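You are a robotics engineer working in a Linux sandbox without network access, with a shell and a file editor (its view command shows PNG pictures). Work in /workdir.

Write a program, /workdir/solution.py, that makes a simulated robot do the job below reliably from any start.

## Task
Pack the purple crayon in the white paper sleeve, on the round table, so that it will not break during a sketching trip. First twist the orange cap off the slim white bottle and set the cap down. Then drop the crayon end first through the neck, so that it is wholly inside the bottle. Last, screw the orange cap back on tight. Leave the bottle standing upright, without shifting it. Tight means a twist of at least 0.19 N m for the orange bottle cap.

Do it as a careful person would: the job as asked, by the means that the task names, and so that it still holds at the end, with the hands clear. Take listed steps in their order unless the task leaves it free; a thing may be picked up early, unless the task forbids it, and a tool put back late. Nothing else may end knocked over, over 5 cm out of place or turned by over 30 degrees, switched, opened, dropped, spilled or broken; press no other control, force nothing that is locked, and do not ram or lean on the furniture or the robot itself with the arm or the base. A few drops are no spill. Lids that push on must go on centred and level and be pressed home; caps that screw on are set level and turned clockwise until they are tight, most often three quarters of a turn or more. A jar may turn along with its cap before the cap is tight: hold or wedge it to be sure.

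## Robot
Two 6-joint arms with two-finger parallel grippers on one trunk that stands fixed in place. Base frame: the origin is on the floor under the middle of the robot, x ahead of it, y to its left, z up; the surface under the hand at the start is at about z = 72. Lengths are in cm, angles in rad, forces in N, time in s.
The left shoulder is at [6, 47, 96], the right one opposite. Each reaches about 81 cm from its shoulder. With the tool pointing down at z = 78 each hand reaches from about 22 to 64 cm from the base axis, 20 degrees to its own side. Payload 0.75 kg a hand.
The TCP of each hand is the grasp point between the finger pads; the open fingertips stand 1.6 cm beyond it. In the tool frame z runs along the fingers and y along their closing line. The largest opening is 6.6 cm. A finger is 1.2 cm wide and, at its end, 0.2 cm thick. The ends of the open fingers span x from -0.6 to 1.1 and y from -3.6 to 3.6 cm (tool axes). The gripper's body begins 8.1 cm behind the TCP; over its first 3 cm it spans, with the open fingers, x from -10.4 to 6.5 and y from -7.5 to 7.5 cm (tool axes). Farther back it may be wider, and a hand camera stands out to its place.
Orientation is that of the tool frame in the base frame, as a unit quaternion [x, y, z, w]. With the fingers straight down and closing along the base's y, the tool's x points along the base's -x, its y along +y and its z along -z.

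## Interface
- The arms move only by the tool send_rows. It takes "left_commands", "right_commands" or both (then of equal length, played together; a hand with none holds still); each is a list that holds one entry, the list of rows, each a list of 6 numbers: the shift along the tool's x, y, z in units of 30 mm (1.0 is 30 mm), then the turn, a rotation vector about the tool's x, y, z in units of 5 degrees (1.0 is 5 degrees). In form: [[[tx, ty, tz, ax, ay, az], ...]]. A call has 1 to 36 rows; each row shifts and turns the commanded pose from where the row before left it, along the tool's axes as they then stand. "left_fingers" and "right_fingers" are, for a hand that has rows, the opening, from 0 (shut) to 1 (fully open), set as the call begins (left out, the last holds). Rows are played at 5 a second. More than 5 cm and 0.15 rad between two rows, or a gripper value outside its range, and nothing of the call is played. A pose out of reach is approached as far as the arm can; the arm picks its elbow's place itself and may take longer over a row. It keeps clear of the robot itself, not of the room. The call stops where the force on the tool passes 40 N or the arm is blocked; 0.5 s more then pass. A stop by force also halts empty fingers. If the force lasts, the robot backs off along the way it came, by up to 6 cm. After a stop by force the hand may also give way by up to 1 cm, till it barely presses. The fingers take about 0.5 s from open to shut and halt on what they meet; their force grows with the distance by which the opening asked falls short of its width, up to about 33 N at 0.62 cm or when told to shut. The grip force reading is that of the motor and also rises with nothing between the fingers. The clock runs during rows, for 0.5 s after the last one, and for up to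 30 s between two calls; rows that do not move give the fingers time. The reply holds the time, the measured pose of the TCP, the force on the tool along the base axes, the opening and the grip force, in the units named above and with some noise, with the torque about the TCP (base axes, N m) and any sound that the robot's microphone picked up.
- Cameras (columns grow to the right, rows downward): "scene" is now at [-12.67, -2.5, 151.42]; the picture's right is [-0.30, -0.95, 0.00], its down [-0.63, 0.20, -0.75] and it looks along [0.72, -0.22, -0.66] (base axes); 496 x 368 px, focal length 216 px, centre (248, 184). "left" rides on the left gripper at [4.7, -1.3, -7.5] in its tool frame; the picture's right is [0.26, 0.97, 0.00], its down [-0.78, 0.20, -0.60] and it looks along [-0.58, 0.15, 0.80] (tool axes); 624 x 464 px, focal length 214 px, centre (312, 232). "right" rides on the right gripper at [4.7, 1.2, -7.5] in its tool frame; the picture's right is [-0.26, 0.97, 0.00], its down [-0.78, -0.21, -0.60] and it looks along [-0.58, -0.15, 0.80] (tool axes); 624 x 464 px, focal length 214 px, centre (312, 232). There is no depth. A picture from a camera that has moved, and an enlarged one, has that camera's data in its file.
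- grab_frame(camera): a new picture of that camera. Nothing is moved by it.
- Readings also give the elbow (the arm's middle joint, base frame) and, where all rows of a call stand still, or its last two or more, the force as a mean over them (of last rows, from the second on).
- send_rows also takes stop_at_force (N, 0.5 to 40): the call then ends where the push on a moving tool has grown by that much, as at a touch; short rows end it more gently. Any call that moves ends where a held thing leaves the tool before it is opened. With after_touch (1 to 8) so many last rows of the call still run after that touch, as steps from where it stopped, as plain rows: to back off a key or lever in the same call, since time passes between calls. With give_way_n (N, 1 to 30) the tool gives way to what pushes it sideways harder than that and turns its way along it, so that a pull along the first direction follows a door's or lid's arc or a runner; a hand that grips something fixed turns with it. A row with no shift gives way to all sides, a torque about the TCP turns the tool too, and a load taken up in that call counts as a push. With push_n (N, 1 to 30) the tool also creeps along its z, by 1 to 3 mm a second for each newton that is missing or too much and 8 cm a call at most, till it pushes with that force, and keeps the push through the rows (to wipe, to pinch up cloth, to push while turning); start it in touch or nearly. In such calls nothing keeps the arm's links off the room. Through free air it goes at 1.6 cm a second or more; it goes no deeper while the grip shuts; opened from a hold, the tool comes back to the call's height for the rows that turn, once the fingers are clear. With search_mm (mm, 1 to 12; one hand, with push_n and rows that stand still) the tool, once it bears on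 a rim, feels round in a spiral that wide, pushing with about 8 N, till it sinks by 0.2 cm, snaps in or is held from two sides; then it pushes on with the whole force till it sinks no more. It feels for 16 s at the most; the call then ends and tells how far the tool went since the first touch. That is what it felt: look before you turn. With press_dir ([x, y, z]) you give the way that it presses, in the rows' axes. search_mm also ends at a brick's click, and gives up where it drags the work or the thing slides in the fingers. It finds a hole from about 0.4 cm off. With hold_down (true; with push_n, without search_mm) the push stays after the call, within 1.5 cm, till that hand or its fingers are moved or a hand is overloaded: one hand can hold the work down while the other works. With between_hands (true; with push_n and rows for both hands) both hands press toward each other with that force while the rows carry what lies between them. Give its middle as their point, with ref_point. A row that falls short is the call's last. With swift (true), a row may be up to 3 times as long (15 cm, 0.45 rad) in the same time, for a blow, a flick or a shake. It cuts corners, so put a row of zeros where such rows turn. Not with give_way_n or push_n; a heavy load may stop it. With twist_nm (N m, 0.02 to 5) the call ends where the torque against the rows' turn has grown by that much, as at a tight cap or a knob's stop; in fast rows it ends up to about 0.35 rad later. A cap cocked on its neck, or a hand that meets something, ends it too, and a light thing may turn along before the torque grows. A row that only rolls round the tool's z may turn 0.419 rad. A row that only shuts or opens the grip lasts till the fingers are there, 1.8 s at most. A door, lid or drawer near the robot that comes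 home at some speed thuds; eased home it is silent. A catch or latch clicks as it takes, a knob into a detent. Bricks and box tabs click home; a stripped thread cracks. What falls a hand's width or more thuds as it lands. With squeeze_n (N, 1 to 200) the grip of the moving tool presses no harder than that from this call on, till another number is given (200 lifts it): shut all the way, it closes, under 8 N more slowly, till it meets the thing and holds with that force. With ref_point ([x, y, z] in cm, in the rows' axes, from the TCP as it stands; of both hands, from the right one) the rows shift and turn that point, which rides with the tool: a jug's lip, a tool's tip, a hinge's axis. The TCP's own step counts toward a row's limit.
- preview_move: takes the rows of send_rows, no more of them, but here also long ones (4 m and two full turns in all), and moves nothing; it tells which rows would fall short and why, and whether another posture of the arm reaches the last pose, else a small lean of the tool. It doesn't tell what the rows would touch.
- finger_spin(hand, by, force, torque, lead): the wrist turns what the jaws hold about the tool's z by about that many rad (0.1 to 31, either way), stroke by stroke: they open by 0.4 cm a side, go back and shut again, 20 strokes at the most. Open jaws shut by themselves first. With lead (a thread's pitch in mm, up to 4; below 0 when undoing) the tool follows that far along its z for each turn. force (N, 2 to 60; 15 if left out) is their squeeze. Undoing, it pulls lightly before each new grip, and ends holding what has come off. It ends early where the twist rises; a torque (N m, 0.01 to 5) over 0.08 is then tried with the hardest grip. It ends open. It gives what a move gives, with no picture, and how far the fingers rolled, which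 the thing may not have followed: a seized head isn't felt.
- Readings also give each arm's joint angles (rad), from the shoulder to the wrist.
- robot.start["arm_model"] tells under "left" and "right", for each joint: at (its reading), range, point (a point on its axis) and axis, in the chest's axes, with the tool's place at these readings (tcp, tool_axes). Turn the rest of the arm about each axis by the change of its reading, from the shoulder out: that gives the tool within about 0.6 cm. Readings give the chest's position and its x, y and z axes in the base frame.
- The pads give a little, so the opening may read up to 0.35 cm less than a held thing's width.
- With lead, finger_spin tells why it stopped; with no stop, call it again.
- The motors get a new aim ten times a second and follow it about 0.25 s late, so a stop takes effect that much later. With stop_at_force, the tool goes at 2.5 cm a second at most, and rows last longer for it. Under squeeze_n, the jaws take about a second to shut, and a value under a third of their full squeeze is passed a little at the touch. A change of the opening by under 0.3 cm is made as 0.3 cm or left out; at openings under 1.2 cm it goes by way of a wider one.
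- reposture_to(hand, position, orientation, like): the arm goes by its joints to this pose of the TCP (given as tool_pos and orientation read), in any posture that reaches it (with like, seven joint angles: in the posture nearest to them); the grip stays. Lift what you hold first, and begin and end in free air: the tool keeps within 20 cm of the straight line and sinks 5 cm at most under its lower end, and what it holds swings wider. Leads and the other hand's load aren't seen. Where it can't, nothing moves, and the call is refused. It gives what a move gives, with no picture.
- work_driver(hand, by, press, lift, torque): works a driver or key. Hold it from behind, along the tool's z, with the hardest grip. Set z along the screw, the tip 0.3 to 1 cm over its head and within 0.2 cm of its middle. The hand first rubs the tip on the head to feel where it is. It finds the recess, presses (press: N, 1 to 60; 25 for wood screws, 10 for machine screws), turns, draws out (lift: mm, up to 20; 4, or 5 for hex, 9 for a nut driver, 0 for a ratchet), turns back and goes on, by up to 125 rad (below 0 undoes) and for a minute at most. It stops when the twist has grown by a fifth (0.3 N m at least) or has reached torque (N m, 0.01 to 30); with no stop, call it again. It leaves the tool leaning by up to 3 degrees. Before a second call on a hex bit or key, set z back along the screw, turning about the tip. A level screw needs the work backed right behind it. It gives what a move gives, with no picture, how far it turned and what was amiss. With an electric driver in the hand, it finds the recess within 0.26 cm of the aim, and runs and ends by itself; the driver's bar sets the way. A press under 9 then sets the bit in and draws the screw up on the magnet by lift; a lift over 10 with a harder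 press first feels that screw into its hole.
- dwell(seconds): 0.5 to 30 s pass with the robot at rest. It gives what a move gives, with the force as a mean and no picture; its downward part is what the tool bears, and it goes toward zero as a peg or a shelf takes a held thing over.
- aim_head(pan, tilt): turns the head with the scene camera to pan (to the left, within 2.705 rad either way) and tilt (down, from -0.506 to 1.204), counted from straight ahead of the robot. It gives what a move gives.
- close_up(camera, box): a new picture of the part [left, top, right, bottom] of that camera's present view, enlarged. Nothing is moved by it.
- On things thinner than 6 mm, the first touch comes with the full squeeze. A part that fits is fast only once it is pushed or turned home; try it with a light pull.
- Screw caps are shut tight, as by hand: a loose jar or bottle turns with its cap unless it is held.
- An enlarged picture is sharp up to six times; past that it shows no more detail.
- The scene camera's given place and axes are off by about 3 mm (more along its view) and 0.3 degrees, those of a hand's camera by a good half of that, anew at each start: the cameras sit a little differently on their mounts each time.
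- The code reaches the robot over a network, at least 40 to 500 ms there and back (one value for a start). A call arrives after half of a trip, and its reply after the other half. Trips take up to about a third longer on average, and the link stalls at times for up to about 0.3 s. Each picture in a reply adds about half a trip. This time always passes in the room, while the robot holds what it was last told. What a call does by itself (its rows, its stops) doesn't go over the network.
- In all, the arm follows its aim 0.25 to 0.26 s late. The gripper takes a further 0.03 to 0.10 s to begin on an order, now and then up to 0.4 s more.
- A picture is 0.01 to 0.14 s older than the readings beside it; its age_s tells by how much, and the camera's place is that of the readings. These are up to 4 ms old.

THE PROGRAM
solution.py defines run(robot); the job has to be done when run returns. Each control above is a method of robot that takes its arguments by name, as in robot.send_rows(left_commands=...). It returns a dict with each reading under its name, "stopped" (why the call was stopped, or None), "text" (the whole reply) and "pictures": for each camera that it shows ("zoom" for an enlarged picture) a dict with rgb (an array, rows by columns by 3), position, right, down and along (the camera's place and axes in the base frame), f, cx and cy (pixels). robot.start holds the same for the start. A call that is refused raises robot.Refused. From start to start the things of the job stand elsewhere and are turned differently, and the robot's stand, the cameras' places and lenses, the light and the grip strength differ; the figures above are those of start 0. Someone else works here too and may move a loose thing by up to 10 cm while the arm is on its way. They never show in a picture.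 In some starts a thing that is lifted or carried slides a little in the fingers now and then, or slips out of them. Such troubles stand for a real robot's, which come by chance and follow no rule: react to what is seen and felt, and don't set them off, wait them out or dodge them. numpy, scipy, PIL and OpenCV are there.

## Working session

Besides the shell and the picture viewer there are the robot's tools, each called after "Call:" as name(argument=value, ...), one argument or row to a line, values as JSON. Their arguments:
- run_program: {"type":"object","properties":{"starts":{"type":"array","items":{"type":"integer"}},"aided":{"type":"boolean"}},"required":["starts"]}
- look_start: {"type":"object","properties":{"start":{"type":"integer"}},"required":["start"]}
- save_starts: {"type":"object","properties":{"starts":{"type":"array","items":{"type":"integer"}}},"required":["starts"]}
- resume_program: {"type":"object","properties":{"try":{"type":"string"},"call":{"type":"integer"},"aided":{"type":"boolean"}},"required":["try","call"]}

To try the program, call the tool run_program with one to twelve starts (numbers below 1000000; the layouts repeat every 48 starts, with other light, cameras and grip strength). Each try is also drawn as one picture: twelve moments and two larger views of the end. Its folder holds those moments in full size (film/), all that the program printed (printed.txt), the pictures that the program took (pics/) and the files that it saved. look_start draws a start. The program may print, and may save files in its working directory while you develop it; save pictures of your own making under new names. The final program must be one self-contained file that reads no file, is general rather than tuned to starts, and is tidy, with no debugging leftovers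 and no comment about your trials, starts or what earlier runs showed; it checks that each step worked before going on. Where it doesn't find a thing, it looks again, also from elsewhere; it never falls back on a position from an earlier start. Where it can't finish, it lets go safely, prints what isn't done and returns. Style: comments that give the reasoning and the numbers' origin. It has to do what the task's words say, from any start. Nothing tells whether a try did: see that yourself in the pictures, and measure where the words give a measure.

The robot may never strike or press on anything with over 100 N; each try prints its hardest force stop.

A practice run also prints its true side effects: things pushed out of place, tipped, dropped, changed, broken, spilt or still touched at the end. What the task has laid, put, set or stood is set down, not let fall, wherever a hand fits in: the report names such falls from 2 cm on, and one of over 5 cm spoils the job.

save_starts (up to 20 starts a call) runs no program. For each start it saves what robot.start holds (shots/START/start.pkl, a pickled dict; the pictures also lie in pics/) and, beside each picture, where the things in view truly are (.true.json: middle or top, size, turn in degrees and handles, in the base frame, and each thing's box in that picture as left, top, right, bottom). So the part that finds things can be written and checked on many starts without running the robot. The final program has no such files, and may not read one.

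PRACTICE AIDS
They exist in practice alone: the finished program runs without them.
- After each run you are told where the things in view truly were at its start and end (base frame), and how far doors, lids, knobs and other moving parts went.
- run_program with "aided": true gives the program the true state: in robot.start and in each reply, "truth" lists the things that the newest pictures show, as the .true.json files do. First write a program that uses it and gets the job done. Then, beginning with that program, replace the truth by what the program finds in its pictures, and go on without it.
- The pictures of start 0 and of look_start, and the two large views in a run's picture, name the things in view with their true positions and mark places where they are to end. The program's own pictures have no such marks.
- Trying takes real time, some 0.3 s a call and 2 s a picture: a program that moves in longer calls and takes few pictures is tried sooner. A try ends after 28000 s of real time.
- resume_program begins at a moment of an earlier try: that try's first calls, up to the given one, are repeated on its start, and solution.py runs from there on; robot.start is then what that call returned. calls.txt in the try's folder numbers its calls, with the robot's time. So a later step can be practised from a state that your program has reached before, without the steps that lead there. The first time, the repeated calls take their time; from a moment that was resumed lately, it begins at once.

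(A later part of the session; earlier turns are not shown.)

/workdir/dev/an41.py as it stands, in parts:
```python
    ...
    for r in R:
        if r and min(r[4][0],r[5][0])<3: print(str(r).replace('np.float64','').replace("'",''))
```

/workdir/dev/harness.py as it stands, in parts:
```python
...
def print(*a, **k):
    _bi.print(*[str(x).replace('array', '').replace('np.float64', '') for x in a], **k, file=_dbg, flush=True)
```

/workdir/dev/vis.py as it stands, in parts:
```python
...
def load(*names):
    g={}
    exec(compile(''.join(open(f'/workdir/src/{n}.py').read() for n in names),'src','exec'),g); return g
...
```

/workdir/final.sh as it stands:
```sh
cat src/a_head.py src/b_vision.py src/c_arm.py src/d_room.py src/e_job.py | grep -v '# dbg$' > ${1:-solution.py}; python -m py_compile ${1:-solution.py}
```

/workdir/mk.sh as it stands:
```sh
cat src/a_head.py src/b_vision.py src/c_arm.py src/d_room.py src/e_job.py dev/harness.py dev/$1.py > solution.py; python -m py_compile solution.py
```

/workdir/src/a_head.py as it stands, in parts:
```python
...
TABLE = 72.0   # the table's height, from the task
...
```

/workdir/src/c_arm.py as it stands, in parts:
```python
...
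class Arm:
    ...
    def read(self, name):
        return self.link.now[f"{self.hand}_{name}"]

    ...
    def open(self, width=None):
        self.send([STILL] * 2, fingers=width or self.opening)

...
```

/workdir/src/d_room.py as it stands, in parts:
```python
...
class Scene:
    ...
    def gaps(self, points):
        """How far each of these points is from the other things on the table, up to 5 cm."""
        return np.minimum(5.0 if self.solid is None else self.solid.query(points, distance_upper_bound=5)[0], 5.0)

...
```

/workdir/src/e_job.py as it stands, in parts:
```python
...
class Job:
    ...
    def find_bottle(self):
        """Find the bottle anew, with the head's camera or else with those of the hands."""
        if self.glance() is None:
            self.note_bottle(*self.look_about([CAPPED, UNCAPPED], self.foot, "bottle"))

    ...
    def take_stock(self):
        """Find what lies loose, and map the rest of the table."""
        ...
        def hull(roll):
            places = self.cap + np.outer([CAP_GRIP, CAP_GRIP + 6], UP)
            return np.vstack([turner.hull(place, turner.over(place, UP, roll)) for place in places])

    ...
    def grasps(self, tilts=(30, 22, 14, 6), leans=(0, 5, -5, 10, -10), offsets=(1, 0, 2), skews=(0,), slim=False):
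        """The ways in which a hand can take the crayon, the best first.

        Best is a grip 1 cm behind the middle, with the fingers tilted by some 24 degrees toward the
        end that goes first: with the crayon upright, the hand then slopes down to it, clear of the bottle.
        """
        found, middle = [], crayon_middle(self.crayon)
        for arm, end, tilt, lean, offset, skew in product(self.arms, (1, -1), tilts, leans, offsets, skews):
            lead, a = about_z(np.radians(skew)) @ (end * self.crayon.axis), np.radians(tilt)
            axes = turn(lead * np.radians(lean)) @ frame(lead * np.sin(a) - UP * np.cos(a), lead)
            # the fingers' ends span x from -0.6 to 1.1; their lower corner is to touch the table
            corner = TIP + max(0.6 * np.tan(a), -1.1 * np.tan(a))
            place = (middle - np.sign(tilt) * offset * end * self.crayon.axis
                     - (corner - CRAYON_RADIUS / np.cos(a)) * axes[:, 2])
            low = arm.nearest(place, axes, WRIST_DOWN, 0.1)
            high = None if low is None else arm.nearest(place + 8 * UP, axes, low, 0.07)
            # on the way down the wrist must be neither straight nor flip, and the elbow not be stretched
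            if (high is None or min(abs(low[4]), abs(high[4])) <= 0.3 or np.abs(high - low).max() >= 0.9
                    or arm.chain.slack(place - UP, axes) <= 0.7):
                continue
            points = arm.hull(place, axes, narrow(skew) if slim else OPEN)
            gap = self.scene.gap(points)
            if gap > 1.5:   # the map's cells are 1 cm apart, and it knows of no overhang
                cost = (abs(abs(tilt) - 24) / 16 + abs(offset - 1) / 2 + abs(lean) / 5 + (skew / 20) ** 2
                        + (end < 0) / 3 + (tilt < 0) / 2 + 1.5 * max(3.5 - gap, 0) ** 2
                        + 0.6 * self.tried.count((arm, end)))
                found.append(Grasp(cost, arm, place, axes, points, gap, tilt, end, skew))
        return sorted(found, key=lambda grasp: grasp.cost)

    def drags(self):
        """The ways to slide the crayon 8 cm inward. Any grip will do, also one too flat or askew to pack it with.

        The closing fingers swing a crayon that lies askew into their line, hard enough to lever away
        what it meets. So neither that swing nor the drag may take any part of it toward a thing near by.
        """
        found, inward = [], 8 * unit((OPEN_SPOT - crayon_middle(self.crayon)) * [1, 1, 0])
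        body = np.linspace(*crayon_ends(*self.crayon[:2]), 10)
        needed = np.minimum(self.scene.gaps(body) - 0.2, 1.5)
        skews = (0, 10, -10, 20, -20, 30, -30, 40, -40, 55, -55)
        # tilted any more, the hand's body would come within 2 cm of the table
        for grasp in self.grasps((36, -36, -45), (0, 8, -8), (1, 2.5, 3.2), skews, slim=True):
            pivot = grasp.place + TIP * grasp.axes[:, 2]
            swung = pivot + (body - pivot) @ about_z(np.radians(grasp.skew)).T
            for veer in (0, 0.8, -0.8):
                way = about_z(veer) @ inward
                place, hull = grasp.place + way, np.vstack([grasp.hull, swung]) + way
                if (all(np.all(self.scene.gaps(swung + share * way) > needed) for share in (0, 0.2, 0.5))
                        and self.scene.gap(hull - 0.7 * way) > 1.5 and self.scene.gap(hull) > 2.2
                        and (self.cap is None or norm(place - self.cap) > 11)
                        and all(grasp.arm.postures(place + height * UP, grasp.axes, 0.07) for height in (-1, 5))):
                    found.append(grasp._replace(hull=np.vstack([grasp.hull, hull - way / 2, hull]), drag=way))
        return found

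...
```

```bash
cd /workdir && cat dev/potsim.py; cat runs/096_start239/dbg.txt | cut -c1-220 | head -20; cat runs/097_start239/dbg.txt | cut -c1-220 | head; python - <<'E'
import pickle
for r in ('096','097'):
    log=pickle.load(open(f'runs/{r}_start239/log.pkl','rb'))
    print(r,[(i,l[0],l[2].get('camera')) for i,l in enumerate(log)][:22])
E
```

```text
"""Crayon moved near the pot: true clearances of hand and crayon. usage: potsim.py first count"""
import sys; sys.path.insert(0,'/workdir/dev')
from kinsim import *
import kinsim
POT={}
for n,(a,b,T) in S.items():
    if n%48==15: POT[15]=np.array([40.8,48.6,72]); continue
    if 'white bottle cap' in T: POT[n%48]=np.append(np.add(T['white bottle cap']['centre'][:2],[33.2,52.6]),72)
    elif 'narrow white paintbrush' in T: POT[n%48]=np.append(np.add(T['narrow white paintbrush']['centre'][:2],[1.0,1.5]),72)
def potgap(p):
    h=p[:,2]-72; r=norm(p[:,:2]-W['pot'][:2],axis=1)-(4.62+0.093*np.clip(h,0,10))
    return np.where(h>10,np.hypot(np.maximum(r,0),h-10),r).min()
FING=np.array([(0.25+x*(0.85+0.3*d),y,k,d) for x in(-1,0,1) for y in(-1,1) for k in (0,1) for d in np.arange(0,7.1,0.7)])
BODYP=g['hand_points'](6.6); BODYP=BODYP[BODYP[:,2]<-7]
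exec(os.environ.get('SET',''),g)
def truehull(s,q):
    w=s.__dict__.get('w',6.6); p,ax=s.chain.forward(q)
    f=np.column_stack([FING[:,0],FING[:,1]*(w/2+FING[:,2]*(0.2+0.3*FING[:,3])),1.6-FING[:,3]])
    return p+np.vstack([f,BODYP])@ax.T
def cpoints(c): return np.linspace(*g['crayon_ends'](c.base,c.axis),24)
_body=kinsim.body
def body(s,qs,what):
    _body(s,qs,what)
    for q in qs:
        d=potgap(truehull(s,q))
        if d<W['hand'][0]: W['hand']=(round(d,1),what+':'+'<'.join(f.name for f in traceback.extract_stack()[-3:-6:-1]))
        if s.__dict__.get('has')=='crayon':
            p=s.chain.forward(q)[0]
            if p[2]<76:
                c=seen(np.append((p+s.off)[:2],72.42),W['crayon'].axis,3)
                W['lever']=min(W['lever'],potgap(cpoints(c))-0.42)
kinsim.body=body
_grip=Arm.grip
def grip(s,sq,width,spare=0.25):
    if width<1:
        p,ax=s.pose; c=W['crayon']; tip=p+1.3*ax[:,2]
        at=c.base+c.axis*((tip-c.base)@c.axis); a=g['unit'](np.cross(ax[:,1],UP)); a*=np.sign(a@c.axis)
        R=g['bend'](c.axis,a); W['crayon']=seen(at+R@(c.base-at),a,3)
        W['lever']=min(W['lever'],potgap(cpoints(W['crayon']))-0.42)
        W['log'].append('grip%+.0f'%np.degrees(np.arcsin(np.cross(c.axis,a)[2])))
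    _grip(s,sq,width,spare)
Arm.grip=grip
def survey(s,known):
    c=W['crayon']; W['known'][2:]=[] if W['inside'] else [g['rings'](c.base,c.axis,np.vstack([g['BUTT'],g['POINT']]),8)]
    kinsim._survey(s,W['known'])
Scene.survey=survey
def crayon_at(c,yaw):
    a=np.array([np.cos(yaw),np.sin(yaw),0]); return seen(np.array([c[0],c[1],72.42])-4.6*a,a,3)
def case(seed):
    r=np.random.default_rng(seed); draws=0
    while 1:
        n=r.choice(sorted(S)); start,frame,T=S[n]
        if n%48 not in POT: continue
        W.clear(); W['pot']=POT[n%48]
        foot=np.array(T['empty varnish bottle']['centre'][:2]+[72.]); c0=crayon_at(T['crayon']['centre'],np.radians(T['crayon']['yaw']))
        a=r.uniform(0,6.28); move=r.uniform(4,10)*np.array([np.cos(a),np.sin(a),0])
        pts=cpoints(c0)+move; gap=potgap(pts)-0.42
        if gap<0.5 or g['spread'](pts,foot)<1: continue
        draws+=1
        if gap<float(os.environ.get('NEAR',5)): break
    class R:
        Refused=RuntimeError
        def grab_frame(s,**k): return frame
    R.start=start
    W.update(known=[g['bottle_points'](foot),g['rings'](c0.base,c0.axis,np.vstack([g['BUTT'],g['POINT']]),8)],log=[],ok=True,capped=True,inside=False,twist=0,turned=4.7,near=9,cap=None,foot=foot,crayon=c0,move=move,hand=(9,''),lever=9)
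    head=f'{seed} L{n%48} rel {(g["crayon_middle"](c0)+move-W["pot"])[:2].round(1)} yaw {T["crayon"]["yaw"]:.0f} gap {gap:.1f}'
    g['run'](R())
    return W['ok'] and W['inside'] and W['capped'],head,[l for l in W['log'] if 'not where it was' not in l],W['hand'],W['lever'],draws
if __name__=='__main__':
    from multiprocessing import Pool
    seeds=range(int(sys.argv[1]),int(sys.argv[1])+int(sys.argv[2])); res=[]
    with Pool(os.cpu_count()) as P:
        for ok,head,log,hand,lever,draws in P.imap(case,seeds):
            res.append((ok,hand[0],lever,draws))
            if (not ok or hand[0]<0.8 or lever<0.1) and len(sys.argv)>3: print('OK ' if ok else 'BAD',head,'hand',float(hand[0]),hand[1],'lever %.1f'%lever,[l[:40] for l in dict.fromkeys(log) if l!='carry'])
    res=np.array(res); print('cases',len(res),'share of moves %.3f'%(len(res)/res[:,3].sum()),'unsolved',(res[:,0]==0).sum(),'hand<0',(res[:,1]<0).sum(),'hand<0.8',(res[:,1]<0.8).sum(),'lever<0',(res[:,2]<0).sum(),'any bad',((res[:,0]==0)|(res[:,1]<0.3)|(res[:,2]<0)).sum())
   POT [('crayon', [56.9, 13.7, 72.4], -135.0, 108)]
    locate 2 (([ 35.35, -19.13,  72.  ]), ([1.  , 0.62]))
    locate 1 (([ 45.81, -32.68,  72.  ]), ([1.]))
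    locate 3 (([59.98, 17.38, 72.42]), ([0.67, 1.  , 0.5 ]))
prepare: no hand can get at the crayon
    locate 2 (([ 35.34, -19.13,  72.  ]), ([0., 1.]))
    locate 2 (([ 35.34, -19.13,  72.  ]), ([1.  , 0.65]))
    locate 1 (([ 45.8 , -32.67,  72.  ]), ([1.]))
    locate 3 (([60.31, 17.66, 72.42]), ([0.67, 0.97, 0.2 ]))
prepare: no hand can get at the crayon
    locate 2 (([ 35.34, -19.13,  72.  ]), ([0., 1.]))
    locate 2 (([ 35.34, -19.13,  72.  ]), ([1.  , 0.87]))
    locate 1 (([ 45.8 , -32.67,  72.  ]), ([1.]))
    locate 3 (([59.97, 17.38, 72.42]), ([0.6, 1. , 0.4]))
prepare: no hand can get at the crayon
    locate 2 (([ 35.34, -19.13,  72.  ]), ([0., 1.]))
    locate 2 (([ 35.34, -19.14,  72.  ]), ([1.  , 0.76]))
    locate 1 (([ 45.8 , -32.67,  72.  ]), ([1.]))
    locate 3 (([59.96, 17.35, 72.42]), ([0.7, 1. , 0.6]))
prepare: no hand can get at the crayon
   POT [('crayon', [57.1, 14.7, 72.4], -125.0, 135)]
    locate 2 (([ 35.35, -19.13,  72.  ]), ([1.  , 0.67]))
    locate 1 (([ 45.81, -32.68,  72.  ]), ([1.]))
    locate 3 (([59.61, 18.88, 72.42]), ([0.44, 1.  , 0.4 ]))
prepare: no hand can get at the crayon
    locate 2 (([ 35.34, -19.13,  72.  ]), ([0., 1.]))
    locate 2 (([ 35.34, -19.13,  72.  ]), ([1.  , 0.68]))
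    locate 1 (([ 45.8 , -32.67,  72.  ]), ([1.]))
    locate 3 (([59.59, 18.85, 72.42]), ([0.7, 1. , 0.4]))
prepare: no hand can get at the crayon
096 [(0, 'start', None), (1, 'grab_frame', 'scene'), (2, 'grab_frame', 'left'), (3, 'grab_frame', 'right'), (4, 'close_up', 'scene'), (5, 'close_up', 'scene'), (6, 'close_up', 'scene'), (7, 'close_up', 'scene'), (8, 'close_up', 'scene'), (9, 'close_up', 'scene'), (10, 'close_up', 'scene'), (11, 'grab_frame', 'scene'), (12, 'close_up', 'scene'), (13, 'close_up', 'scene'), (14, 'close_up', 'scene'), (15, 'close_up', 'scene'), (16, 'grab_frame', 'scene'), (17, 'close_up', 'scene'), (18, 'close_up', 'scene'), (19, 'close_up', 'scene'), (20, 'close_up', 'scene'), (21, 'grab_frame', 'scene')]
097 [(0, 'start', None), (1, 'grab_frame', 'scene'), (2, 'grab_frame', 'left'), (3, 'grab_frame', 'right'), (4, 'close_up', 'scene'), (5, 'close_up', 'scene'), (6, 'close_up', 'scene'), (7, 'close_up', 'scene'), (8, 'close_up', 'scene'), (9, 'close_up', 'scene'), (10, 'close_up', 'scene'), (11, 'grab_frame', 'scene'), (12, 'close_up', 'scene'), (13, 'close_up', 'scene'), (14, 'close_up', 'scene'), (15, 'close_up', 'scene'), (16, 'grab_frame', 'scene'), (17, 'close_up', 'scene'), (18, 'close_up', 'scene'), (19, 'close_up', 'scene'), (20, 'close_up', 'scene'), (21, 'grab_frame', 'scene')]
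```

```bash
cd /workdir && sed -n 1,160p src/c_arm.py
```

```text
# ---------------------------------------------------------------- the arms

OPEN = 6.6    # the largest opening
TIP = 1.6     # how far the fingertips stand beyond the TCP
STILL = [0.0] * 6
# Joints that choose between the two wrist postures: bent down, or in line with the forearm.
WRIST_DOWN = np.array([0, 0, 2, 0, 1.4, 0])
WRIST_AHEAD = np.zeros(6)


def block(x, y, z):
    return list(product(*[np.linspace(low, high, int((high - low) / 2.6) + 2) for low, high in (x, y, z)]))


@cache
def hand_points(opening):
    """Points on the hand, in the tool's axes.

    They stand for the body (a cross within the task's bounds), the wrist, and the fingers, which
    are wedges that grow by 0.3 cm a cm.
    """
    return np.array(block((-2.6, 2.6), (-7.5, 7.5), (-11.5, -7.5)) + block((-10.4, 6.5), (-2.3, 2.3), (-13, -8))
                    + block((-3, 3), (-3, 3), (-24, -13))
                    + [(x * (0.85 + 0.3 * d), y * (opening / 2 + 0.2 + 0.3 * d), TIP - d)
                       for x in (-1, 0, 1) for y in (-1, 1) for d in (0, 2.3, 4.6, 7)])


class Trouble(Exception):
    """A step has not worked."""


class Link:
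    """The robot's calls; keeps the newest readings."""

    def __init__(self, robot):
        self.robot = robot
        self.now = dict(robot.start)

    def __call__(self, name, **arguments):
        try:
            reply = getattr(self.robot, name)(**arguments)
        except self.robot.Refused as refusal:
            raise Trouble(f"{name} was refused: {refusal}") from None
        self.now.update({key: value for key, value in reply.items() if value is not None})
        return reply


def close_up(link, camera, whole, points, margin):
    """An enlarged picture (six times at most) that holds these points, with a margin (rad) round them."""
    uv = whole.pixel(points)
    low, high = uv.min(0) - margin * whole.f, uv.max(0) + margin * whole.f
    half = whole.size * np.clip(np.max((high - low) / whole.size), 1 / 6, 1) / 2
    middle = np.clip((low + high) / 2, half, whole.size - half)
    box = [int(round(v)) for v in np.append(middle - half, middle + half)]
    return View(link("close_up", camera=camera, box=box)["pictures"]["zoom"])


class Chain:
    """An arm's geometry, from the robot's arm model: waist, shoulder, elbow and a wrist whose three axes meet."""

    LIVE = [0, 1, 3, 4, 5, 6]   # the third of the seven listed joints does not move

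    def __init__(self, model, chest):
        points = np.array(model["point"] + [model["tcp"]]) + chest
        self.shoulder = points[1]
        self.upper, self.fore, self.nose = norm(np.diff(points[[1, 3, 5, 7]], axis=0), axis=1)
        upper = points[3] - points[1]
        # the upper arm is cranked: it leans by this much more than the shoulder reads
        self.kink = np.arctan2(upper @ np.cross(model["axis"][1], UP), upper[2]) - model["at"][1]
        mirror = np.sign(model["axis"][0][2])
        self.signs = np.array([mirror, 1, 1, mirror, 1, mirror])
        self.limits = np.sort(np.array(model["range"])[self.LIVE].T * self.signs, axis=0)

    def forward(self, q):
        waist = about_z(q[0])
        forearm = waist @ about_y(q[1] + q[2])
        axes = forearm @ about_z(q[3]) @ about_y(q[4]) @ about_z(q[5])
        elbow = self.shoulder + self.upper * waist @ about_y(q[1] + self.kink)[:, 2]
        return elbow + self.fore * forearm[:, 2] + self.nose * axes[:, 2], axes

    def slack(self, place, axes):
        """How much farther from the shoulder the wrist could be."""
        return self.upper + self.fore - norm(place - self.nose * axes[:, 2] - self.shoulder)

    def inverse(self, place, axes):
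        """Both wrist postures with the elbow up; none if the pose is out of reach."""
        wrist = place - self.nose * axes[:, 2] - self.shoulder
        span = norm(wrist)
        if not 5 < span < self.upper + self.fore - 0.05:
            return []
        uneven = (self.upper ** 2 - self.fore ** 2) / span
        up, down = np.arccos((span + uneven) / 2 / self.upper), np.arccos((span - uneven) / 2 / self.fore)
        yaw, lean = np.arctan2(wrist[1], wrist[0]), np.arccos(wrist[2] / span)
        rest = (about_z(yaw) @ about_y(lean + down)).T @ axes
        return [np.array([yaw, lean - up - self.kink, up + down + self.kink,
                          np.arctan2(s * rest[1, 2], s * rest[0, 2]), s * np.arccos(np.clip(rest[2, 2], -1, 1)),
                          np.arctan2(s * rest[2, 1], -s * rest[2, 0])]) for s in (1, -1)]


class Arm:
    """One arm. Poses (place, axes) are true ones, as far as its camera has shown; joint angles are read ones."""

    def __init__(self, link, hand):
        self.link, self.hand = link, hand
        self.chain = Chain(link.now["arm_model"][hand], link.now["chest position"])
        self.shoulder = self.chain.shoulder
        self.errors = np.zeros(12)   # the joints' zeros; shift and turn of the camera on its mount
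        self.sightings = []
        self.droop = np.zeros(6)     # what the joints have lately fallen short by, beyond their usual sag
        self.opening = OPEN          # the widest that the fingers may open where they are
        self.load = []               # points on what it carries, in the tool's axes
        self.rest = None             # the pose in which what it carries would rest on the table
        self.aim = self.chain.forward(self.joints)   # the commanded pose, from which rows count
        self.picture = link.now["pictures"][hand]
        place, axes = self.aim
        lens = View(self.picture)
        self.lens = axes.T @ (lens.eye - place), lens.axes @ axes

    def read(self, name):
        return self.link.now[f"{self.hand}_{name}"]

    @property
    def joints(self):
        """The encoders' steps of 1.5 mrad, refined with the finer reading of the tool's place."""
        q = np.array(self.read("joint angles"))[Chain.LIVE] * self.chain.signs
        place = self.chain.forward(q)[0]
        jac = np.column_stack([(self.chain.forward(q + d)[0] - place) / 1e-4 for d in 1e-4 * np.eye(6)])
        return q + np.linalg.solve(jac.T @ jac + 200 * np.eye(6), jac.T @ (self.read("tool_pos") - place))

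    @property
    def calibrated(self):
        return len(self.sightings) >= 4

    def forward(self, q):
        return self.chain.forward(q + self.errors[:6])

    @property
    def pose(self):
        return self.forward(self.joints)

    def postures(self, place, axes, margin=0.0):
        """The joints for that pose that keep this margin from their stops."""
        found = [(q - self.errors[:6] + np.pi) % (2 * np.pi) - np.pi for q in self.chain.inverse(place, axes)]
        low, high = self.chain.limits
        return [q for q in found if np.all((q >= low + margin) & (q <= high - margin))]

    def nearest(self, place, axes, like, margin=0.0):
        return min(self.postures(place, axes, margin), key=lambda q: norm(q - like), default=None)

    def hull(self, place, axes, opening=None):
        return place + np.vstack([hand_points(opening or self.opening), *self.load]) @ axes.T

    def span(self, places):
        return norm(places[..., :2] - self.shoulder[:2], axis=-1)

    def outward(self, place):
        return unit((place - self.shoulder) * [1, 1, 0])
```

```bash
cd /workdir && sh final.sh /tmp/cur.py && cat > dev/whynot.py <<'E'
import sys,pickle,numpy as np,cv2
from collections import Counter
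np.set_printoptions(suppress=True,precision=2,linewidth=200)
g={'__name__':'x'}; exec(open('/tmp/cur.py').read(),g)
run=sys.argv[1]
log=pickle.load(open(f'/workdir/runs/{run}/log.pkl','rb'))
start=dict(log[0][3]); start['pictures']={c:log[i+1][3]['pictures'][c] for i,c in enumerate(('scene','left','right'))}
class R:
    Refused=RuntimeError; i=4
    def __getattr__(s,n):
        def f(**k):
            s.i+=1; return log[s.i][3]
        return f
R.start=start
job=g['Job'](R()); job.shape=g['UNCAPPED']
job.find_bottle(); job.take_stock()
print(job.crayon[:2])
body=np.linspace(*g['crayon_ends'](*job.crayon[:2]),10)
print('body gaps',job.scene.gaps(body))
P=job.scene.solid.data; P=P[(np.hypot(P[:,0]-62,P[:,1]-13)<12)]
for y in range(22,3,-1): print('%3d'%y,' '.join('%2d'%(P[(abs(P[:,0]-x)<.5)&(abs(P[:,1]-y)<.5),2].max(initial=72)-72) if ((abs(P[:,0]-x)<.5)&(abs(P[:,1]-y)<.5)).any() else (' *' if (np.hypot(body[:,0]-x,body[:,1]-y)<.7).any() else ' .') for x in range(52,70)))
skews=(0, 10, -10, 20, -20, 30, -30, 40, -40, 55, -55)
G=job.grasps((36,-36,-45),(0,8,-8),(1,2.5,3.2),skews,slim=True)
print(len(G),Counter((x.arm.hand,x.end,x.tilt,x.skew) for x in G))
print('plain',len(job.grasps()),'drags',len(job.drags()))
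pickle.dump((job.scene.solid.data,job.crayon[:2]),open('/tmp/st.pkl','wb'))
E
python dev/whynot.py 097_start239; python dev/whynot.py 096_start239
```

```text
(array([59.61, 18.88, 72.42]), array([-0.56, -0.83,  0.  ]))
body gaps [3.07 2.86 2.72 2.55 2.31 2.4  2.88 3.59 4.03 4.61]
 22  .  .  .  .  .  .  .  .  .  .  .  .  .  .  .  .  .  .
 21  .  .  .  .  .  .  .  .  .  .  .  .  .  .  .  .  .  .
 20  .  .  .  .  .  .  .  .  .  .  .  .  .  .  6 27 27 27
 19  .  .  .  .  .  .  .  *  *  .  .  . 27 27 27 27 27 27
 18  .  .  .  .  .  .  .  *  .  .  . 27 27 27 27 27 27 27
 17  .  .  .  .  .  .  *  *  .  . 27 27 27 27 27 27 27 27
 16  .  .  .  .  .  *  *  .  . 27 27 27 27 27 27 27 27 27
 15  .  .  .  .  .  *  .  . 27 27 27 27 27 27 27 27 27 27
 14  .  .  .  .  *  .  . 27 27 27 27 27 27 27 27 27 27 27
 13  .  .  .  *  *  .  .  . 27 27 27 27 27 27 27 27 27 27
 12  .  .  .  *  .  .  . 27 27 27 27 27 27 27 27 27 27 27
 11  .  .  *  *  .  .  . 27 27 27 27 27 27 27 27 27 27 27
 10  .  .  .  .  .  .  . 27 27 27 27 27 27 27 27 27 27 27
  9  .  .  .  .  .  .  .  . 27 27 27 27 27 27 27  6  5  4
  8  .  .  .  .  .  .  .  .  .  . 11 10  9  8  7  .  .  .
  7  .  .  .  .  .  .  .  .  .  .  .  .  .  .  .  .  .  .
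  6  .  .  .  .  .  .  .  .  .  .  .  .  .  .  .  .  .  .
  5  .  .  .  .  .  .  .  .  .  .  .  .  .  .  .  .  .  .
  4  .  .  .  .  .  .  .  .  .  .  .  .  .  .  .  .  .  .
50 Counter({('left', -1, 36, -55): 9, ('left', 1, -45, -55): 9, ('left', 1, -45, -40): 8, ('left', -1, 36, -40): 6, ('left', 1, -45, -30): 5, ('left', -1, 36, -30): 4, ('left', 1, -45, -20): 3, ('left', -1, 36, -20): 2, ('left', -1, -45, 55): 2, ('left', 1, -36, -20): 1, ('left', 1, -36, -30): 1})
plain 0 drags 0
(array([59.98, 17.38, 72.42]), array([-0.71, -0.71,  0.  ]))
body gaps [1.77 1.87 1.79 1.75 2.02 2.68 3.52 4.12 4.85 5.  ]
 22  .  .  .  .  .  .  .  .  .  .  .  .  .  .  .  .  .  .
 21  .  .  .  .  .  .  .  .  .  .  .  .  .  .  .  .  .  5
 20  .  .  .  .  .  .  .  .  .  .  .  .  .  . 27 27 27 27
 19  .  .  .  .  .  .  .  .  .  .  .  . 27 27 27 27 27 27
 18  .  .  .  .  .  .  .  .  *  .  .  . 27 27 27 27 27 27
 17  .  .  .  .  .  .  .  *  *  .  . 27 27 27 27 27 27 27
 16  .  .  .  .  .  .  *  *  . 27 27 27 27 27 27 27 27 27
 15  .  .  .  .  .  *  *  . 27 27 27 27 27 27 27 27 27 27
 14  .  .  .  .  *  *  . 27 27 27 27 27 27 27 27 27 27 27
 13  .  .  .  *  *  .  .  . 27 27 27 27 27 27 27 27 27 27
 12  .  .  *  *  .  .  . 27 27 27 27 27 27 27 27 27 27 27
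 11  .  *  *  .  .  .  . 27 27 27 27 27 27 27 27 27 27 27
 10  .  .  .  .  .  .  . 27 27 27 27 27 27 27 27 27 27 27
  9  .  .  .  .  .  .  .  . 27 27 27 27 27 27 27  6  5  4
  8  .  .  .  .  .  .  .  .  . 12 11 10  9  8  7  6  5  .
  7  .  .  .  .  .  .  .  .  .  .  .  .  .  .  .  .  .  .
  6  .  .  .  .  .  .  .  .  .  .  .  .  .  .  .  .  .  .
  5  .  .  .  .  .  .  .  .  .  .  .  .  .  .  .  .  .  .
  4  .  .  .  .  .  .  .  .  .  .  .  .  .  .  .  .  .  .
80 Counter({('left', -1, 36, -30): 9, ('left', 1, -45, -30): 9, ('left', -1, 36, -40): 9, ('left', 1, -45, -40): 9, ('left', 1, -45, -55): 7, ('left', -1, 36, -20): 6, ('left', 1, -45, -20): 6, ('left', -1, 36, -55): 6, ('left', 1, -36, -30): 4, ('left', -1, 36, -10): 3, ('left', 1, -45, -10): 3, ('left', 1, -36, -40): 3, ('left', 1, -36, -10): 2, ('left', 1, -36, -20): 2, ('left', 1, -36, -55): 2})
plain 0 drags 0
```

```bash
cd /workdir && cat >> dev/whynot.py <<'E'
for leans in ((16,-16),(24,-24)):
    G=job.grasps((36,-36,-45),leans,(1,2.5,3.2),(0,10,-10,20),slim=True)
    print(leans,len(G),[(x.end,x.tilt,x.skew,round(x.gap,1),round(x.hull[:,2].min()-72,1), round(x.hull[:-24,2].min()-72,1)) for x in G][:14])
# which limit: reach or gap
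job.scene.solid=None
G=job.grasps((36,-36,-45),(0,8,-8,16,-16),(1,2.5,3.2),(0,10,20),slim=True)
print('no pot',Counter((x.arm.hand,x.end,x.tilt,x.skew) for x in G))
E
python dev/whynot.py 097_start239 | tail -3 | sed 's/np.float64//g'; python dev/whynot.py 096_start239 | tail -3| sed 's/np.float64//g'
```

```text
(16, -16) 5 [(1, -36, -10, (2.5), (-0.3), (3.8)), (-1, 36, -10, (2.3), (-0.6), (1.3)), (1, -36, -10, (2.2), (-0.3), (3.8)), (-1, 36, -10, (2.0), (-0.6), (1.3)), (1, -45, -10, (1.6), (-0.2), (2.2))]
(24, -24) 13 [(1, -36, 0, (2.7), (-0.4), (2.9)), (1, -36, 0, (2.5), (-0.4), (2.9)), (-1, 36, 0, (2.5), (-0.7), (0.9)), (1, -45, -10, (2.9), (-0.4), (1.8)), (1, -36, -10, (2.6), (-0.5), (2.9)), (-1, 36, 0, (2.3), (-0.7), (0.9)), (-1, 36, -10, (2.4), (-0.7), (0.9)), (1, -45, -10, (2.5), (-0.4), (1.8)), (1, -36, -10, (2.3), (-0.5), (2.9)), (-1, 36, -10, (2.1), (-0.7), (0.9)), (1, -45, -10, (1.7), (-0.4), (1.8)), (-1, -45, 20, (1.6), (-0.5), (1.8)), (-1, -45, 20, (1.6), (-0.5), (1.8))]
no pot Counter({('left', 1, 36, 20): 6, ('left', -1, -36, 20): 6, ('left', -1, -36, 10): 3, ('left', -1, -45, 20): 3, ('left', 1, 36, 10): 2})
(16, -16) 15 [(-1, 36, 0, (3.2), (-0.5), (1.3)), (1, -36, 0, (3.4), (-0.2), (3.8)), (1, -36, 0, (2.9), (-0.2), (3.8)), (-1, 36, -10, (3.2), (-0.6), (1.3)), (1, -36, -10, (3.4), (-0.3), (3.8)), (1, -36, -10, (2.9), (-0.3), (3.8)), (-1, 36, 0, (2.7), (-0.5), (1.3)), (1, -45, -10, (3.2), (-0.2), (2.2)), (-1, 36, -10, (2.7), (-0.6), (1.3)), (1, -45, -10, (3.6), (-0.2), (2.2)), (1, -36, 0, (2.1), (-0.2), (3.8)), (1, -45, -10, (2.2), (-0.2), (2.2)), (1, -36, -10, (2.0), (-0.3), (3.8)), (-1, 36, 0, (1.9), (-0.5), (1.3))]
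(24, -24) 24 [(-1, 36, 0, (3.3), (-0.7), (0.9)), (1, -36, 0, (3.5), (-0.4), (2.9)), (1, -36, 0, (3.0), (-0.4), (2.9)), (-1, 36, -10, (3.3), (-0.7), (0.9)), (1, -36, -10, (3.5), (-0.5), (2.9)), (-1, 36, 0, (2.8), (-0.7), (0.9)), (-1, 36, 10, (3.1), (-0.7), (0.9)), (1, -36, 10, (3.3), (-0.5), (2.9)), (1, -36, -10, (3.0), (-0.5), (2.9)), (1, -45, 0, (3.3), (-0.4), (1.8)), (-1, 36, -10, (2.8), (-0.7), (0.9)), (1, -45, -10, (3.3), (-0.4), (1.8)), (1, -45, 0, (3.8), (-0.4), (1.8)), (1, -36, 10, (2.8), (-0.5), (2.9))]
no pot Counter({('left', -1, 36, 0): 3, ('left', 1, -36, 0): 3, ('left', 1, 36, 20): 1, ('left', -1, -36, 20): 1})
```

```bash
cd /workdir && sed -n 160,362p src/c_arm.py
```

```text
    def pitched(self, place, pitch):
        """Tool axes pointing away from the shoulder and down by pitch degrees, the camera below."""
        out, a = self.outward(place), np.radians(pitch)
        return frame(out * np.cos(a) - UP * np.sin(a), -out * np.sin(a) - UP * np.cos(a))

    def over(self, place, axis, roll):
        """Tool axes pointing down along that axis, with the last joint at this angle."""
        q = self.nearest(place, bend(UP, axis) @ self.pitched(place, 90), WRIST_DOWN)
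        if q is None:
            raise Trouble(f"the {self.hand} arm cannot reach down at {np.round(place, 1)}")
        return self.forward(np.append(q[:5], roll))[1]

    # --- the hand's camera

    def hides(self, view, points):
        """Which of these points the fingers cover in that view."""
        place, axes = self.pose
        x, y, z = np.moveaxis((view.between(points) - place) @ axes, -1, 0)
        wedge, out = 0.3 * (TIP - z), np.abs(y) - self.read("grip_width") / 2
        return np.any((z < TIP + 0.1) & (np.abs(x - 0.25) < 1.0 + wedge) & (out > -0.1) & (out < 0.5 + wedge), 1)

    def camera(self, q, eye, axes, errors):
        """The true place and axes of the camera from those that are given at these joints."""
        (read, read_axes), (true, true_axes) = self.chain.forward(q), self.chain.forward(q + errors[:6])
        return (true + true_axes @ (read_axes.T @ (eye - read) + errors[6:9]),
                axes @ read_axes @ (true_axes @ turn(errors[9:])).T)

    def look(self, points, margin=0.08):
        """An enlarged picture of these points, with the camera's true pose."""
        q, whole = self.joints, View(self.picture)
        place, axes = self.chain.forward(q)
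        whole.eye, whole.axes = self.camera(q, place + axes @ self.lens[0], self.lens[1] @ axes.T, self.errors)
        view = close_up(self.link, self.hand, whole, points, margin)
        view.given = self.joints, view.eye, view.axes
        view.eye, view.axes = self.camera(*view.given, self.errors)
        return view

    def learn(self, view, seen, foot):
        """Add a sighting of the upright bottle at a known place, and fit the errors to all sightings."""
        # beyond the picture's own doubt, play in the gears leaves about 1 mm and 0.2 degrees
        doubt = seen.doubt + np.diag(np.square([0.1, 0.1, 0.1, 0.0035, 0.0035]))
        self.sightings.append((view.given, view.axes @ (seen.base - view.eye), view.axes @ seen.axis, foot,
                               square_to(seen.axis), np.linalg.cholesky(np.linalg.inv(doubt)).T))
        # the errors' sizes as the task gives them: degrees at the hand; 2 mm and 0.2 degrees for the camera
        usual = np.array([0.02, 0.025, 0.025, 0.05, 0.05, 0.05] + [0.2] * 3 + [0.004] * 3)

        def misses(scaled):
            out = [scaled]
            for given, base, axis, place, across, weight in self.sightings:
                eye, axes = self.camera(*given, scaled * usual)
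                out.append(weight @ np.append(eye + base @ axes - place, across @ (axis @ axes - UP)))
            return np.concatenate(out)

        self.errors = least_squares(misses, self.errors / usual, loss="soft_l1", f_scale=2.0).x * usual

    # --- motion

    def band(self, q):
        """How far the command must lie from each joint before it slides: the middle and the half width.

        The middle is the sag under the links' weight, the half width the friction (both measured
        by turning each joint back and forth).
        """
        upper, fore = np.sin(q[1] + self.chain.kink), np.sin(q[1] + q[2])
        nose = self.chain.forward(q)[1][:, 2] @ about_z(q[0])[:, 0]
        sag = np.array([0, 0.021 * upper + 0.0075 * fore, 0.0066 * fore + 0.0014 * nose, 0, 0.0044 * nose, 0])
        return self.droop - sag, np.array([0.003, 0.019, 0.006, 0.003, 0.004, 0.004])

    def rows_to(self, poses):
        """Rows (in units of 3 cm and 5 degrees) that lead the command through these read poses."""
        rows = []
        for place, axes in poses:
            start, start_axes = self.aim
            spin = rotvec(start_axes.T @ axes)
            count = int(max(norm(place - start) / 4.5, norm(spin) / 0.14)) + 1   # a row may be 5 cm and 0.15 rad
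            for i in range(count):
                shift = (start_axes @ turn(spin * i / count)).T @ (place - start) / count
                rows.append([float(v) for v in np.append(shift / 3.0, np.degrees(spin / count) / 5.0)])
            self.aim = place, axes
        return rows

    def send(self, rows, fingers=None, **options):
        if fingers is not None:
            options[f"{self.hand}_fingers"] = float(np.clip(fingers / OPEN, 0, 1))
        for i in range(0, len(rows), 36):
            reply = self.link("send_rows", **{f"{self.hand}_commands": [rows[i:i + 36]]}, **options)
            if reply["stopped"]:
                self.halt(reply["stopped"])
            if "out of reach" in reply["text"]:   # the call has ended at that row, and the command is left there
                self.aim = self.chain.forward(self.joints + self.band(self.joints)[0])
                raise Trouble(f"the {self.hand} arm fell short of its aim")

    def halt(self, why):
        self.aim = self.chain.forward(self.joints)   # a stop sets the command to the measured pose
        raise Trouble(f"the {self.hand} arm was stopped: {why}")

    def open(self, width=None):
        self.send([STILL] * 2, fingers=width or self.opening)

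    def grip(self, squeeze, width, spare=0.25):
        """Shut the fingers on a thing of that width."""
        self.send([STILL] * 6, fingers=0, squeeze_n=squeeze)
        if self.read("grip_width") > width + spare - 0.25:
            self.send([STILL] * 6)   # the gripper is late at times
        self.check_grip(width, spare)

    def check_grip(self, width, spare=0.25):
        """The pads give, and the thing may lie a little askew."""
        if not 0.7 * width - 0.1 < self.read("grip_width") < width + spare:
            raise Trouble(f"the {self.hand} fingers read {self.read('grip_width')} cm on a thing of {width} cm")

    def nudge(self, shift):
        """Move the command alone, as for a light lasting push."""
        self.send(self.rows_to([(self.aim[0] + shift, self.aim[1])]))

    def roll(self, by, rate, rise=0.0):
        """Turn the last joint alone, by rate rad a row at most, and rise meanwhile as a thread does."""
        count = int(abs(by) / rate) + 1
        place, axes = self.aim
        self.aim = place - rise * axes[:, 2], axes @ about_z(by)
        row = [0.0, 0.0, float(-rise / count / 3.0), 0.0, 0.0, float(np.degrees(by / count) / 5.0)]
        self.send([row] * count + [STILL] * 2)

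    def path(self, place, axes=None, step=2.0):
        """The joints along the straight way to that pose; None if it leaves the reach or flips the wrist."""
        path = [self.joints]
        start, start_axes = self.forward(path[0])
        spin = rotvec(start_axes.T @ axes) if axes is not None else np.zeros(3)
        count = int(max(norm(place - start) / step, norm(spin) / 0.1)) + 1
        for share in np.arange(1, count + 1) / count:
            path.append(self.nearest(start + share * (place - start), start_axes @ turn(share * spin), path[-1]))
            if path[-1] is None or np.abs(path[-1] - path[-2]).max() > 0.6:
                return None
        return path

    def line(self, place, axes=None, step=2.0, free=True):
        """Go straight, by that step a row. Only a move through free air tells of the droop.

        The command leads each joint by its friction, and at the end goes back to the middle of
        the band, so that the arm neither creeps on nor presses.
        """
        path = self.path(place, axes, step)
        if path is None:
            raise Trouble(f"the {self.hand} arm has no straight way to {np.round(place, 1)}")
        aims, way = [], np.zeros(6)
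        for before, q in zip(path, path[1:]):
            way = np.clip(way + (q - before) / 0.003, -1, 1)   # a joint that barely moves is barely led
            middle, half = self.band(q)
            if not aims:
                aims.append(before + middle + way * half)
            aims.append(q + middle + way * half)
        self.send(self.rows_to([self.chain.forward(q) for q in aims + [aims[-1], path[-1] + middle]]))
        if free:
            self.droop = np.clip(self.droop + 0.4 * np.clip(path[-1] - self.joints, -0.015, 0.015), -0.012, 0.012)

    def sink(self, place, axes):
        """Go down toward that pose, and tell whether something bears the tool before it is there.

        In free air the tool ends within 0.3 cm of its aim, and friction reads as up to 15 N. Height
        left over and upward force together pass the limit only on something firm.
        """
        self.line(place, axes, step=0.4, free=False)
        print('    sink', (self.pose[0] - place).round(2), self.read('contact_force'))  # dbg
        return self.pose[0][2] - place[2] + self.read("contact_force")[2] / 40 > 0.7

    def lower(self, place, axes):
        """Go down to where something stops the tool at about that place."""
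        if not any(self.sink(place - depth * UP, axes) for depth in np.arange(0.4, 2.9, 0.3)):
            raise Trouble(f"nothing bears the {self.hand} tool at {np.round(place, 1)}")

    def settle(self, place, axes, within=0.15, tries=4, step=2.0):
        """Go straight, and again till the tool is there; its height scatters three times as much as the rest."""
        for _ in range(tries):
            self.line(place, axes, step)
            here, here_axes = self.pose
            miss = norm((here - place) * [1, 1, 0.35])
            print('    settle', self.hand, (here - place).round(2), np.degrees(rotvec(here_axes @ axes.T)).round(2))  # dbg
            if miss > 1.2:   # more than friction explains: do not push on
                raise Trouble(f"something keeps the {self.hand} tool {miss:.1f} cm off its aim")
            if miss < within and norm(rotvec(here_axes.T @ axes)) < 0.1 * within:
                return

    def swing(self, goal):
        """Go by the joints. A swing that strays far from the straight line is refused, so it is cut in pieces."""
        start, stride, left = self.joints, 1.5, True
        while left:
            left = int(np.abs(goal - start)[:5].max() / stride)
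            q = start + (goal - start) / (left + 1)
            place, axes = self.chain.forward(q + self.band(q)[0])
            try:
                stopped = self.link("reposture_to", hand=self.hand, position=[float(v) for v in place],
                                    orientation=[float(v) for v in Rotation.from_matrix(axes).as_quat()],
                                    like=[float(v) for v in np.insert(q * self.chain.signs, 2, 0.0)])["stopped"]
            except Trouble:
                print('   refused', start.round(2), q.round(2))  # dbg
                stride, left = np.abs(q - start)[:5].max() * 0.6, True
                if stride < 0.1:
                    raise
                continue
            start, self.aim = q, (place, axes)
            if stopped:
                self.halt(stopped)
```

```bash
cd /workdir && python - <<'E'
p='src/e_job.py'; s=open(p).read()
s=s.replace('''        # tilted any more, the hand's body would come within 2 cm of the table
        for grasp in self.grasps((36, -36, -45), (0, 8, -8), (1, 2.5, 3.2), skews, slim=True):
''','''        for grasp in self.grasps((36, -36, -45), (0, 8, -8, 16, -16, 24, -24), (1, 2.5, 3.2), skews, slim=True):
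''')
s=s.replace('''            if gap > 1.5:   # the map's cells are 1 cm apart, and it knows of no overhang
''','''            body = points[(place - points) @ axes[:, 2] > 7]
            # the map's cells are 1 cm apart, and it knows of no overhang
            if gap > 1.5 and body[:, 2].min() > TABLE + 1.7:
''')
open(p,'w').write(s)
E
sh final.sh /tmp/cur.py; python dev/whynot.py 097_start239 | grep plain; python dev/whynot.py 096_start239 | grep plain; sh mk.sh nearpot
```

```text
plain 0 drags 19
plain 0 drags 24
```

Call:
resume_program(
  try="runs/085_start239",
  call=115,
  aided=true,
)

```text
start 239: the program ran to its end; ended at 226 s after 78 calls; force stops 0; side effects: none; picture: runs/098_start239/film.png
truly, at the start (base frame, cm): empty varnish bottle middle [35.3, -22.6, 79.5], turned 114.0 degrees; crayon middle [50.3, 12.0, 72.4], turned -126.0 degrees; orange bottle cap middle [35.3, -22.6, 86.6], turned 114.0 degrees; white bottle cap middle [30.0, -40.0, 73.1], turned -135.0 degrees; narrow white paintbrush middle [62.2, 11.1, 79.2], turned -157.0 degrees; black round paintbrush middle [67.0, 8.5, 84.4], turned -153.0 degrees; capped round paintbrush middle [68.4, 10.0, 85.7], turned -147.0 degrees; wide white paintbrush middle [65.2, 11.2, 79.3], turned -138.0 degrees; wide orange flat paintbrush middle [65.4, 18.1, 83.9], turned -107.0 degrees; fine round paintbrush middle [67.3, 9.6, 83.2], turned -130.0 degrees
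truly, at the end (base frame, cm): empty varnish bottle middle [35.4, -19.5, 79.5], turned 117.0 degrees; crayon middle [57.5, 14.5, 72.4], turned -120.0 degrees; white bottle cap middle [30.0, -40.0, 73.1], turned -135.0 degrees; water tub middle [39.7, -59.0, 78.2], turned -153.0 degrees; orange bottle cap middle [45.9, -33.1, 73.2], turned 103.0 degrees
```

Call:
resume_program(
  try="runs/085_start239",
  call=137,
  aided=true,
)

```text
start 239: the program ran to its end; ended at 309 s after 111 calls; force stops 0; side effects: none; picture: runs/099_start239/film.png
truly, at the start (base frame, cm): empty varnish bottle middle [35.3, -22.6, 79.5], turned 114.0 degrees; crayon middle [50.3, 12.0, 72.4], turned -126.0 degrees; orange bottle cap middle [35.3, -22.6, 86.6], turned 114.0 degrees; white bottle cap middle [30.0, -40.0, 73.1], turned -135.0 degrees; narrow white paintbrush middle [62.2, 11.1, 79.2], turned -157.0 degrees; black round paintbrush middle [67.0, 8.5, 84.4], turned -153.0 degrees; capped round paintbrush middle [68.4, 10.0, 85.7], turned -147.0 degrees; wide white paintbrush middle [65.2, 11.2, 79.3], turned -138.0 degrees; wide orange flat paintbrush middle [65.4, 18.1, 83.9], turned -107.0 degrees; fine round paintbrush middle [67.3, 9.6, 83.2], turned -130.0 degrees
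truly, at the end (base frame, cm): empty varnish bottle middle [35.4, -19.5, 79.5], turned 117.0 degrees; crayon middle [57.6, 13.4, 72.4], turned -122.0 degrees; white bottle cap middle [30.0, -40.0, 73.1], turned -135.0 degrees; water tub middle [39.7, -59.0, 78.2], turned -153.0 degrees; orange bottle cap middle [45.9, -33.1, 73.2], turned 103.0 degrees
```

```bash
cd /workdir && for r in 098 099; do echo == $r; grep -vE "locate|sight|travel" runs/${r}_start239/dbg.txt | cut -c1-210 | head -50; done
```

```text
== 098
   POT [('crayon', [57.1, 14.7, 72.4], -125.0, 135)]
draw in left 7.224848411405967 -36 -10 2.5253724091031944 [-6.13 -5.14  0.  ]
    settle left [-0.1  -0.14  0.18] [-0.33  0.11  0.25]
    settle left [ 0.06 -0.08  0.31] [-0.23 -0.03 -0.08]
    sink [ 0.08 -0.15  0.59] [-13.7, 15.4, 4.8]
#36 gripped left t 187.4 pos [54.17 11.66 74.04] F [-5.7, 6.1, 3.9] M [-0.07, -0.1, -0.17] w 0.0 26.1 q [0.829, 1.059, 0.0, 1.061, -0.799, 0.962, 2.143]
   POT [('red bru', [63.2, 12.6, 77.0], -135.0, 0), ('black r', [67.0, 8.5, 84.4], -153.0, 20), ('crayon', [57.4, 14.5, 72.4], -124.0, 84)]
   POT [('red bru', [63.2, 12.6, 77.0], -135.0, 0), ('black r', [67.0, 8.5, 84.4], -153.0, 20), ('crayon', [57.4, 14.5, 72.4], -124.0, 84)]
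prepare: the left fingers read 0.0 cm on a thing of 0.84 cm
draw in left 8.965596173535182 -36 0 2.5997792220663563 [-6.2  -5.06  0.  ]
    settle left [0.03 0.01 0.32] [-0.05  0.    0.1 ]
    settle left [-0.06 -0.07  0.14] [-0.04  0.03 -0.23]
    sink [ 0.09 -0.17  0.63] [-12.9, 14.1, 5.3]
#56 gripped left t 213.5 pos [54.36 11.25 73.91] F [1.1, -1.7, 1.0] M [0.04, -0.06, -0.01] w 0.0 0.0 q [0.85, 1.1, 0.0, 1.005, -0.852, 1.016, 2.396]
   POT [('red bru', [63.2, 12.6, 77.0], -135.0, 0), ('black r', [67.0, 8.5, 84.4], -153.0, 20), ('crayon', [57.5, 14.5, 72.4], -120.0, 72)]
   POT [('red bru', [63.2, 12.6, 77.0], -135.0, 0), ('black r', [67.0, 8.5, 84.4], -153.0, 20), ('crayon', [57.5, 14.5, 72.4], -120.0, 72)]
prepare: the left fingers read 0.0 cm on a thing of 0.84 cm
prepare: no hand can get at the crayon
prepare: no hand can get at the crayon
prepare: no hand can get at the crayon
   POT [('crayon', [57.5, 14.5, 72.4], -120.0, 72)]
== 099
   POT [('crayon', [56.9, 13.7, 72.4], -135.0, 108)]
draw in left 5.557537961579695 -36 0 3.4291105951513488 [-6.25 -4.99  0.  ]
    settle left [-0.04 -0.11  0.35] [-0.49  0.22  0.19]
    settle left [-0.08 -0.05  0.09] [-0.32  0.16  0.06]
    sink [ 0.09 -0.24  0.54] [-13.8, 15.1, 4.4]
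    sink [ 0.14 -0.27  0.75] [-5.1, 3.0, 5.8]
#37 gripped left t 218.3 pos [53.39 10.91 73.8 ] F [-1.7, 1.0, 3.3] M [0.08, 0.04, 0.12] w 0.0 25.9 q [0.848, 1.059, 0.0, 1.07, -0.801, 0.958, 2.147]
   POT [('red bru', [63.2, 12.6, 77.0], -135.0, 0), ('black r', [67.1, 8.5, 84.4], -153.0, 20), ('crayon', [56.9, 13.5, 72.9], -132.0, 90)]
   POT [('red bru', [63.2, 12.6, 77.0], -135.0, 0), ('black r', [67.1, 8.5, 84.4], -153.0, 20), ('crayon', [56.9, 13.5, 72.9], -132.0, 90)]
prepare: the left fingers read 0.0 cm on a thing of 0.84 cm
draw in left 6.405208480515105 -36 0 3.087520925367032 [-6.32 -4.9   0.  ]
    settle left [ 0.09 -0.1   0.61] [-0.3  -0.17  0.01]
    settle left [-0.07 -0.06  0.13] [-0.1 -0.  -0.2]
    sink [ 0.09 -0.24  0.44] [-12.2, 14.6, 4.3]
    sink [ 0.12 -0.27  0.73] [4.6, -10.2, 4.6]
#58 gripped left t 245.1 pos [53.74 10.53 73.77] F [-2.1, 2.0, 2.9] M [0.15, -0.03, 0.04] w 0.0 24.5 q [0.852, 1.101, 0.0, 0.981, -0.773, 1.023, 2.149]
   POT [('red bru', [63.2, 12.6, 77.0], -135.0, 0), ('black r', [67.1, 8.5, 84.4], -153.0, 20), ('crayon', [57.2, 13.4, 72.9], -129.0, 51)]
   POT [('red bru', [63.2, 12.6, 77.0], -135.0, 0), ('black r', [67.1, 8.5, 84.4], -153.0, 20), ('crayon', [57.2, 13.4, 72.9], -129.0, 52)]
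prepare: the left fingers read 0.0 cm on a thing of 0.84 cm
draw in left 9.115025215189725 -36 0 2.7858453878000344 [-6.38 -4.82  0.  ]
    settle left [ 0.07 -0.02  0.36] [-0.19 -0.05  0.01]
    settle left [ 0.07 -0.11  0.25] [-0.28 -0.11 -0.24]
    sink [ 0.15 -0.14  0.61] [-11.4, 14.2, 5.8]
#78 gripped left t 270.7 pos [54.   10.48 73.95] F [-10.5, 12.4, 4.3] M [-0.19, -0.1, -0.23] w 0.0 0.3 q [0.857, 1.072, 0.0, 1.066, -0.883, 0.944, 2.372]
   POT [('red bru', [63.2, 12.6, 77.0], -135.0, 0), ('black r', [67.1, 8.5, 84.4], -153.0, 20), ('crayon', [57.4, 13.3, 72.4], -127.0, 3)]
   POT [('red bru', [63.2, 12.6, 77.0], -135.0, 0), ('black r', [67.1, 8.5, 84.4], -153.0, 20), ('crayon', [57.4, 13.3, 72.4], -127.0, 3)]
prepare: the left fingers read 0.0 cm on a thing of 0.84 cm
draw in left 10.275436497237248 -36 0 2.5599870578063846 [-6.41 -4.79  0.  ]
    settle left [ 0.13 -0.03  0.53] [-0.01 -0.03  0.03]
    settle left [ 0.05 -0.1   0.22] [-0.15 -0.    0.05]
    sink [ 0.06 -0.15  0.63] [1.8, -2.5, 2.9]
    sink [ 0.09 -0.24  0.92] [-2.0, -1.5, 6.7]
#99 gripped left t 298.8 pos [54.25 10.18 73.85] F [-11.8, 14.1, 6.2] M [-0.37, 0.04, -0.26] w 0.0 25.7 q [0.86, 1.103, 0.0, 1.005, -0.864, 0.986, 2.375]
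   POT [('red bru', [63.2, 12.6, 77.0], -135.0, 0), ('black r', [67.1, 8.5, 84.4], -153.0, 20), ('crayon', [57.6, 13.2, 72.4], -124.0, 0)]
   POT [('red bru', [63.2, 12.6, 77.0], -135.0, 0), ('black r', [67.1, 8.5, 84.4], -153.0, 20), ('crayon', [57.6, 13.2, 72.4], -124.0, 0)]
prepare: the left fingers read 0.0 cm on a thing of 0.84 cm
prepare: no hand can get at the crayon
   POT [('crayon', [57.6, 13.4, 72.4], -122.0, 0)]
```

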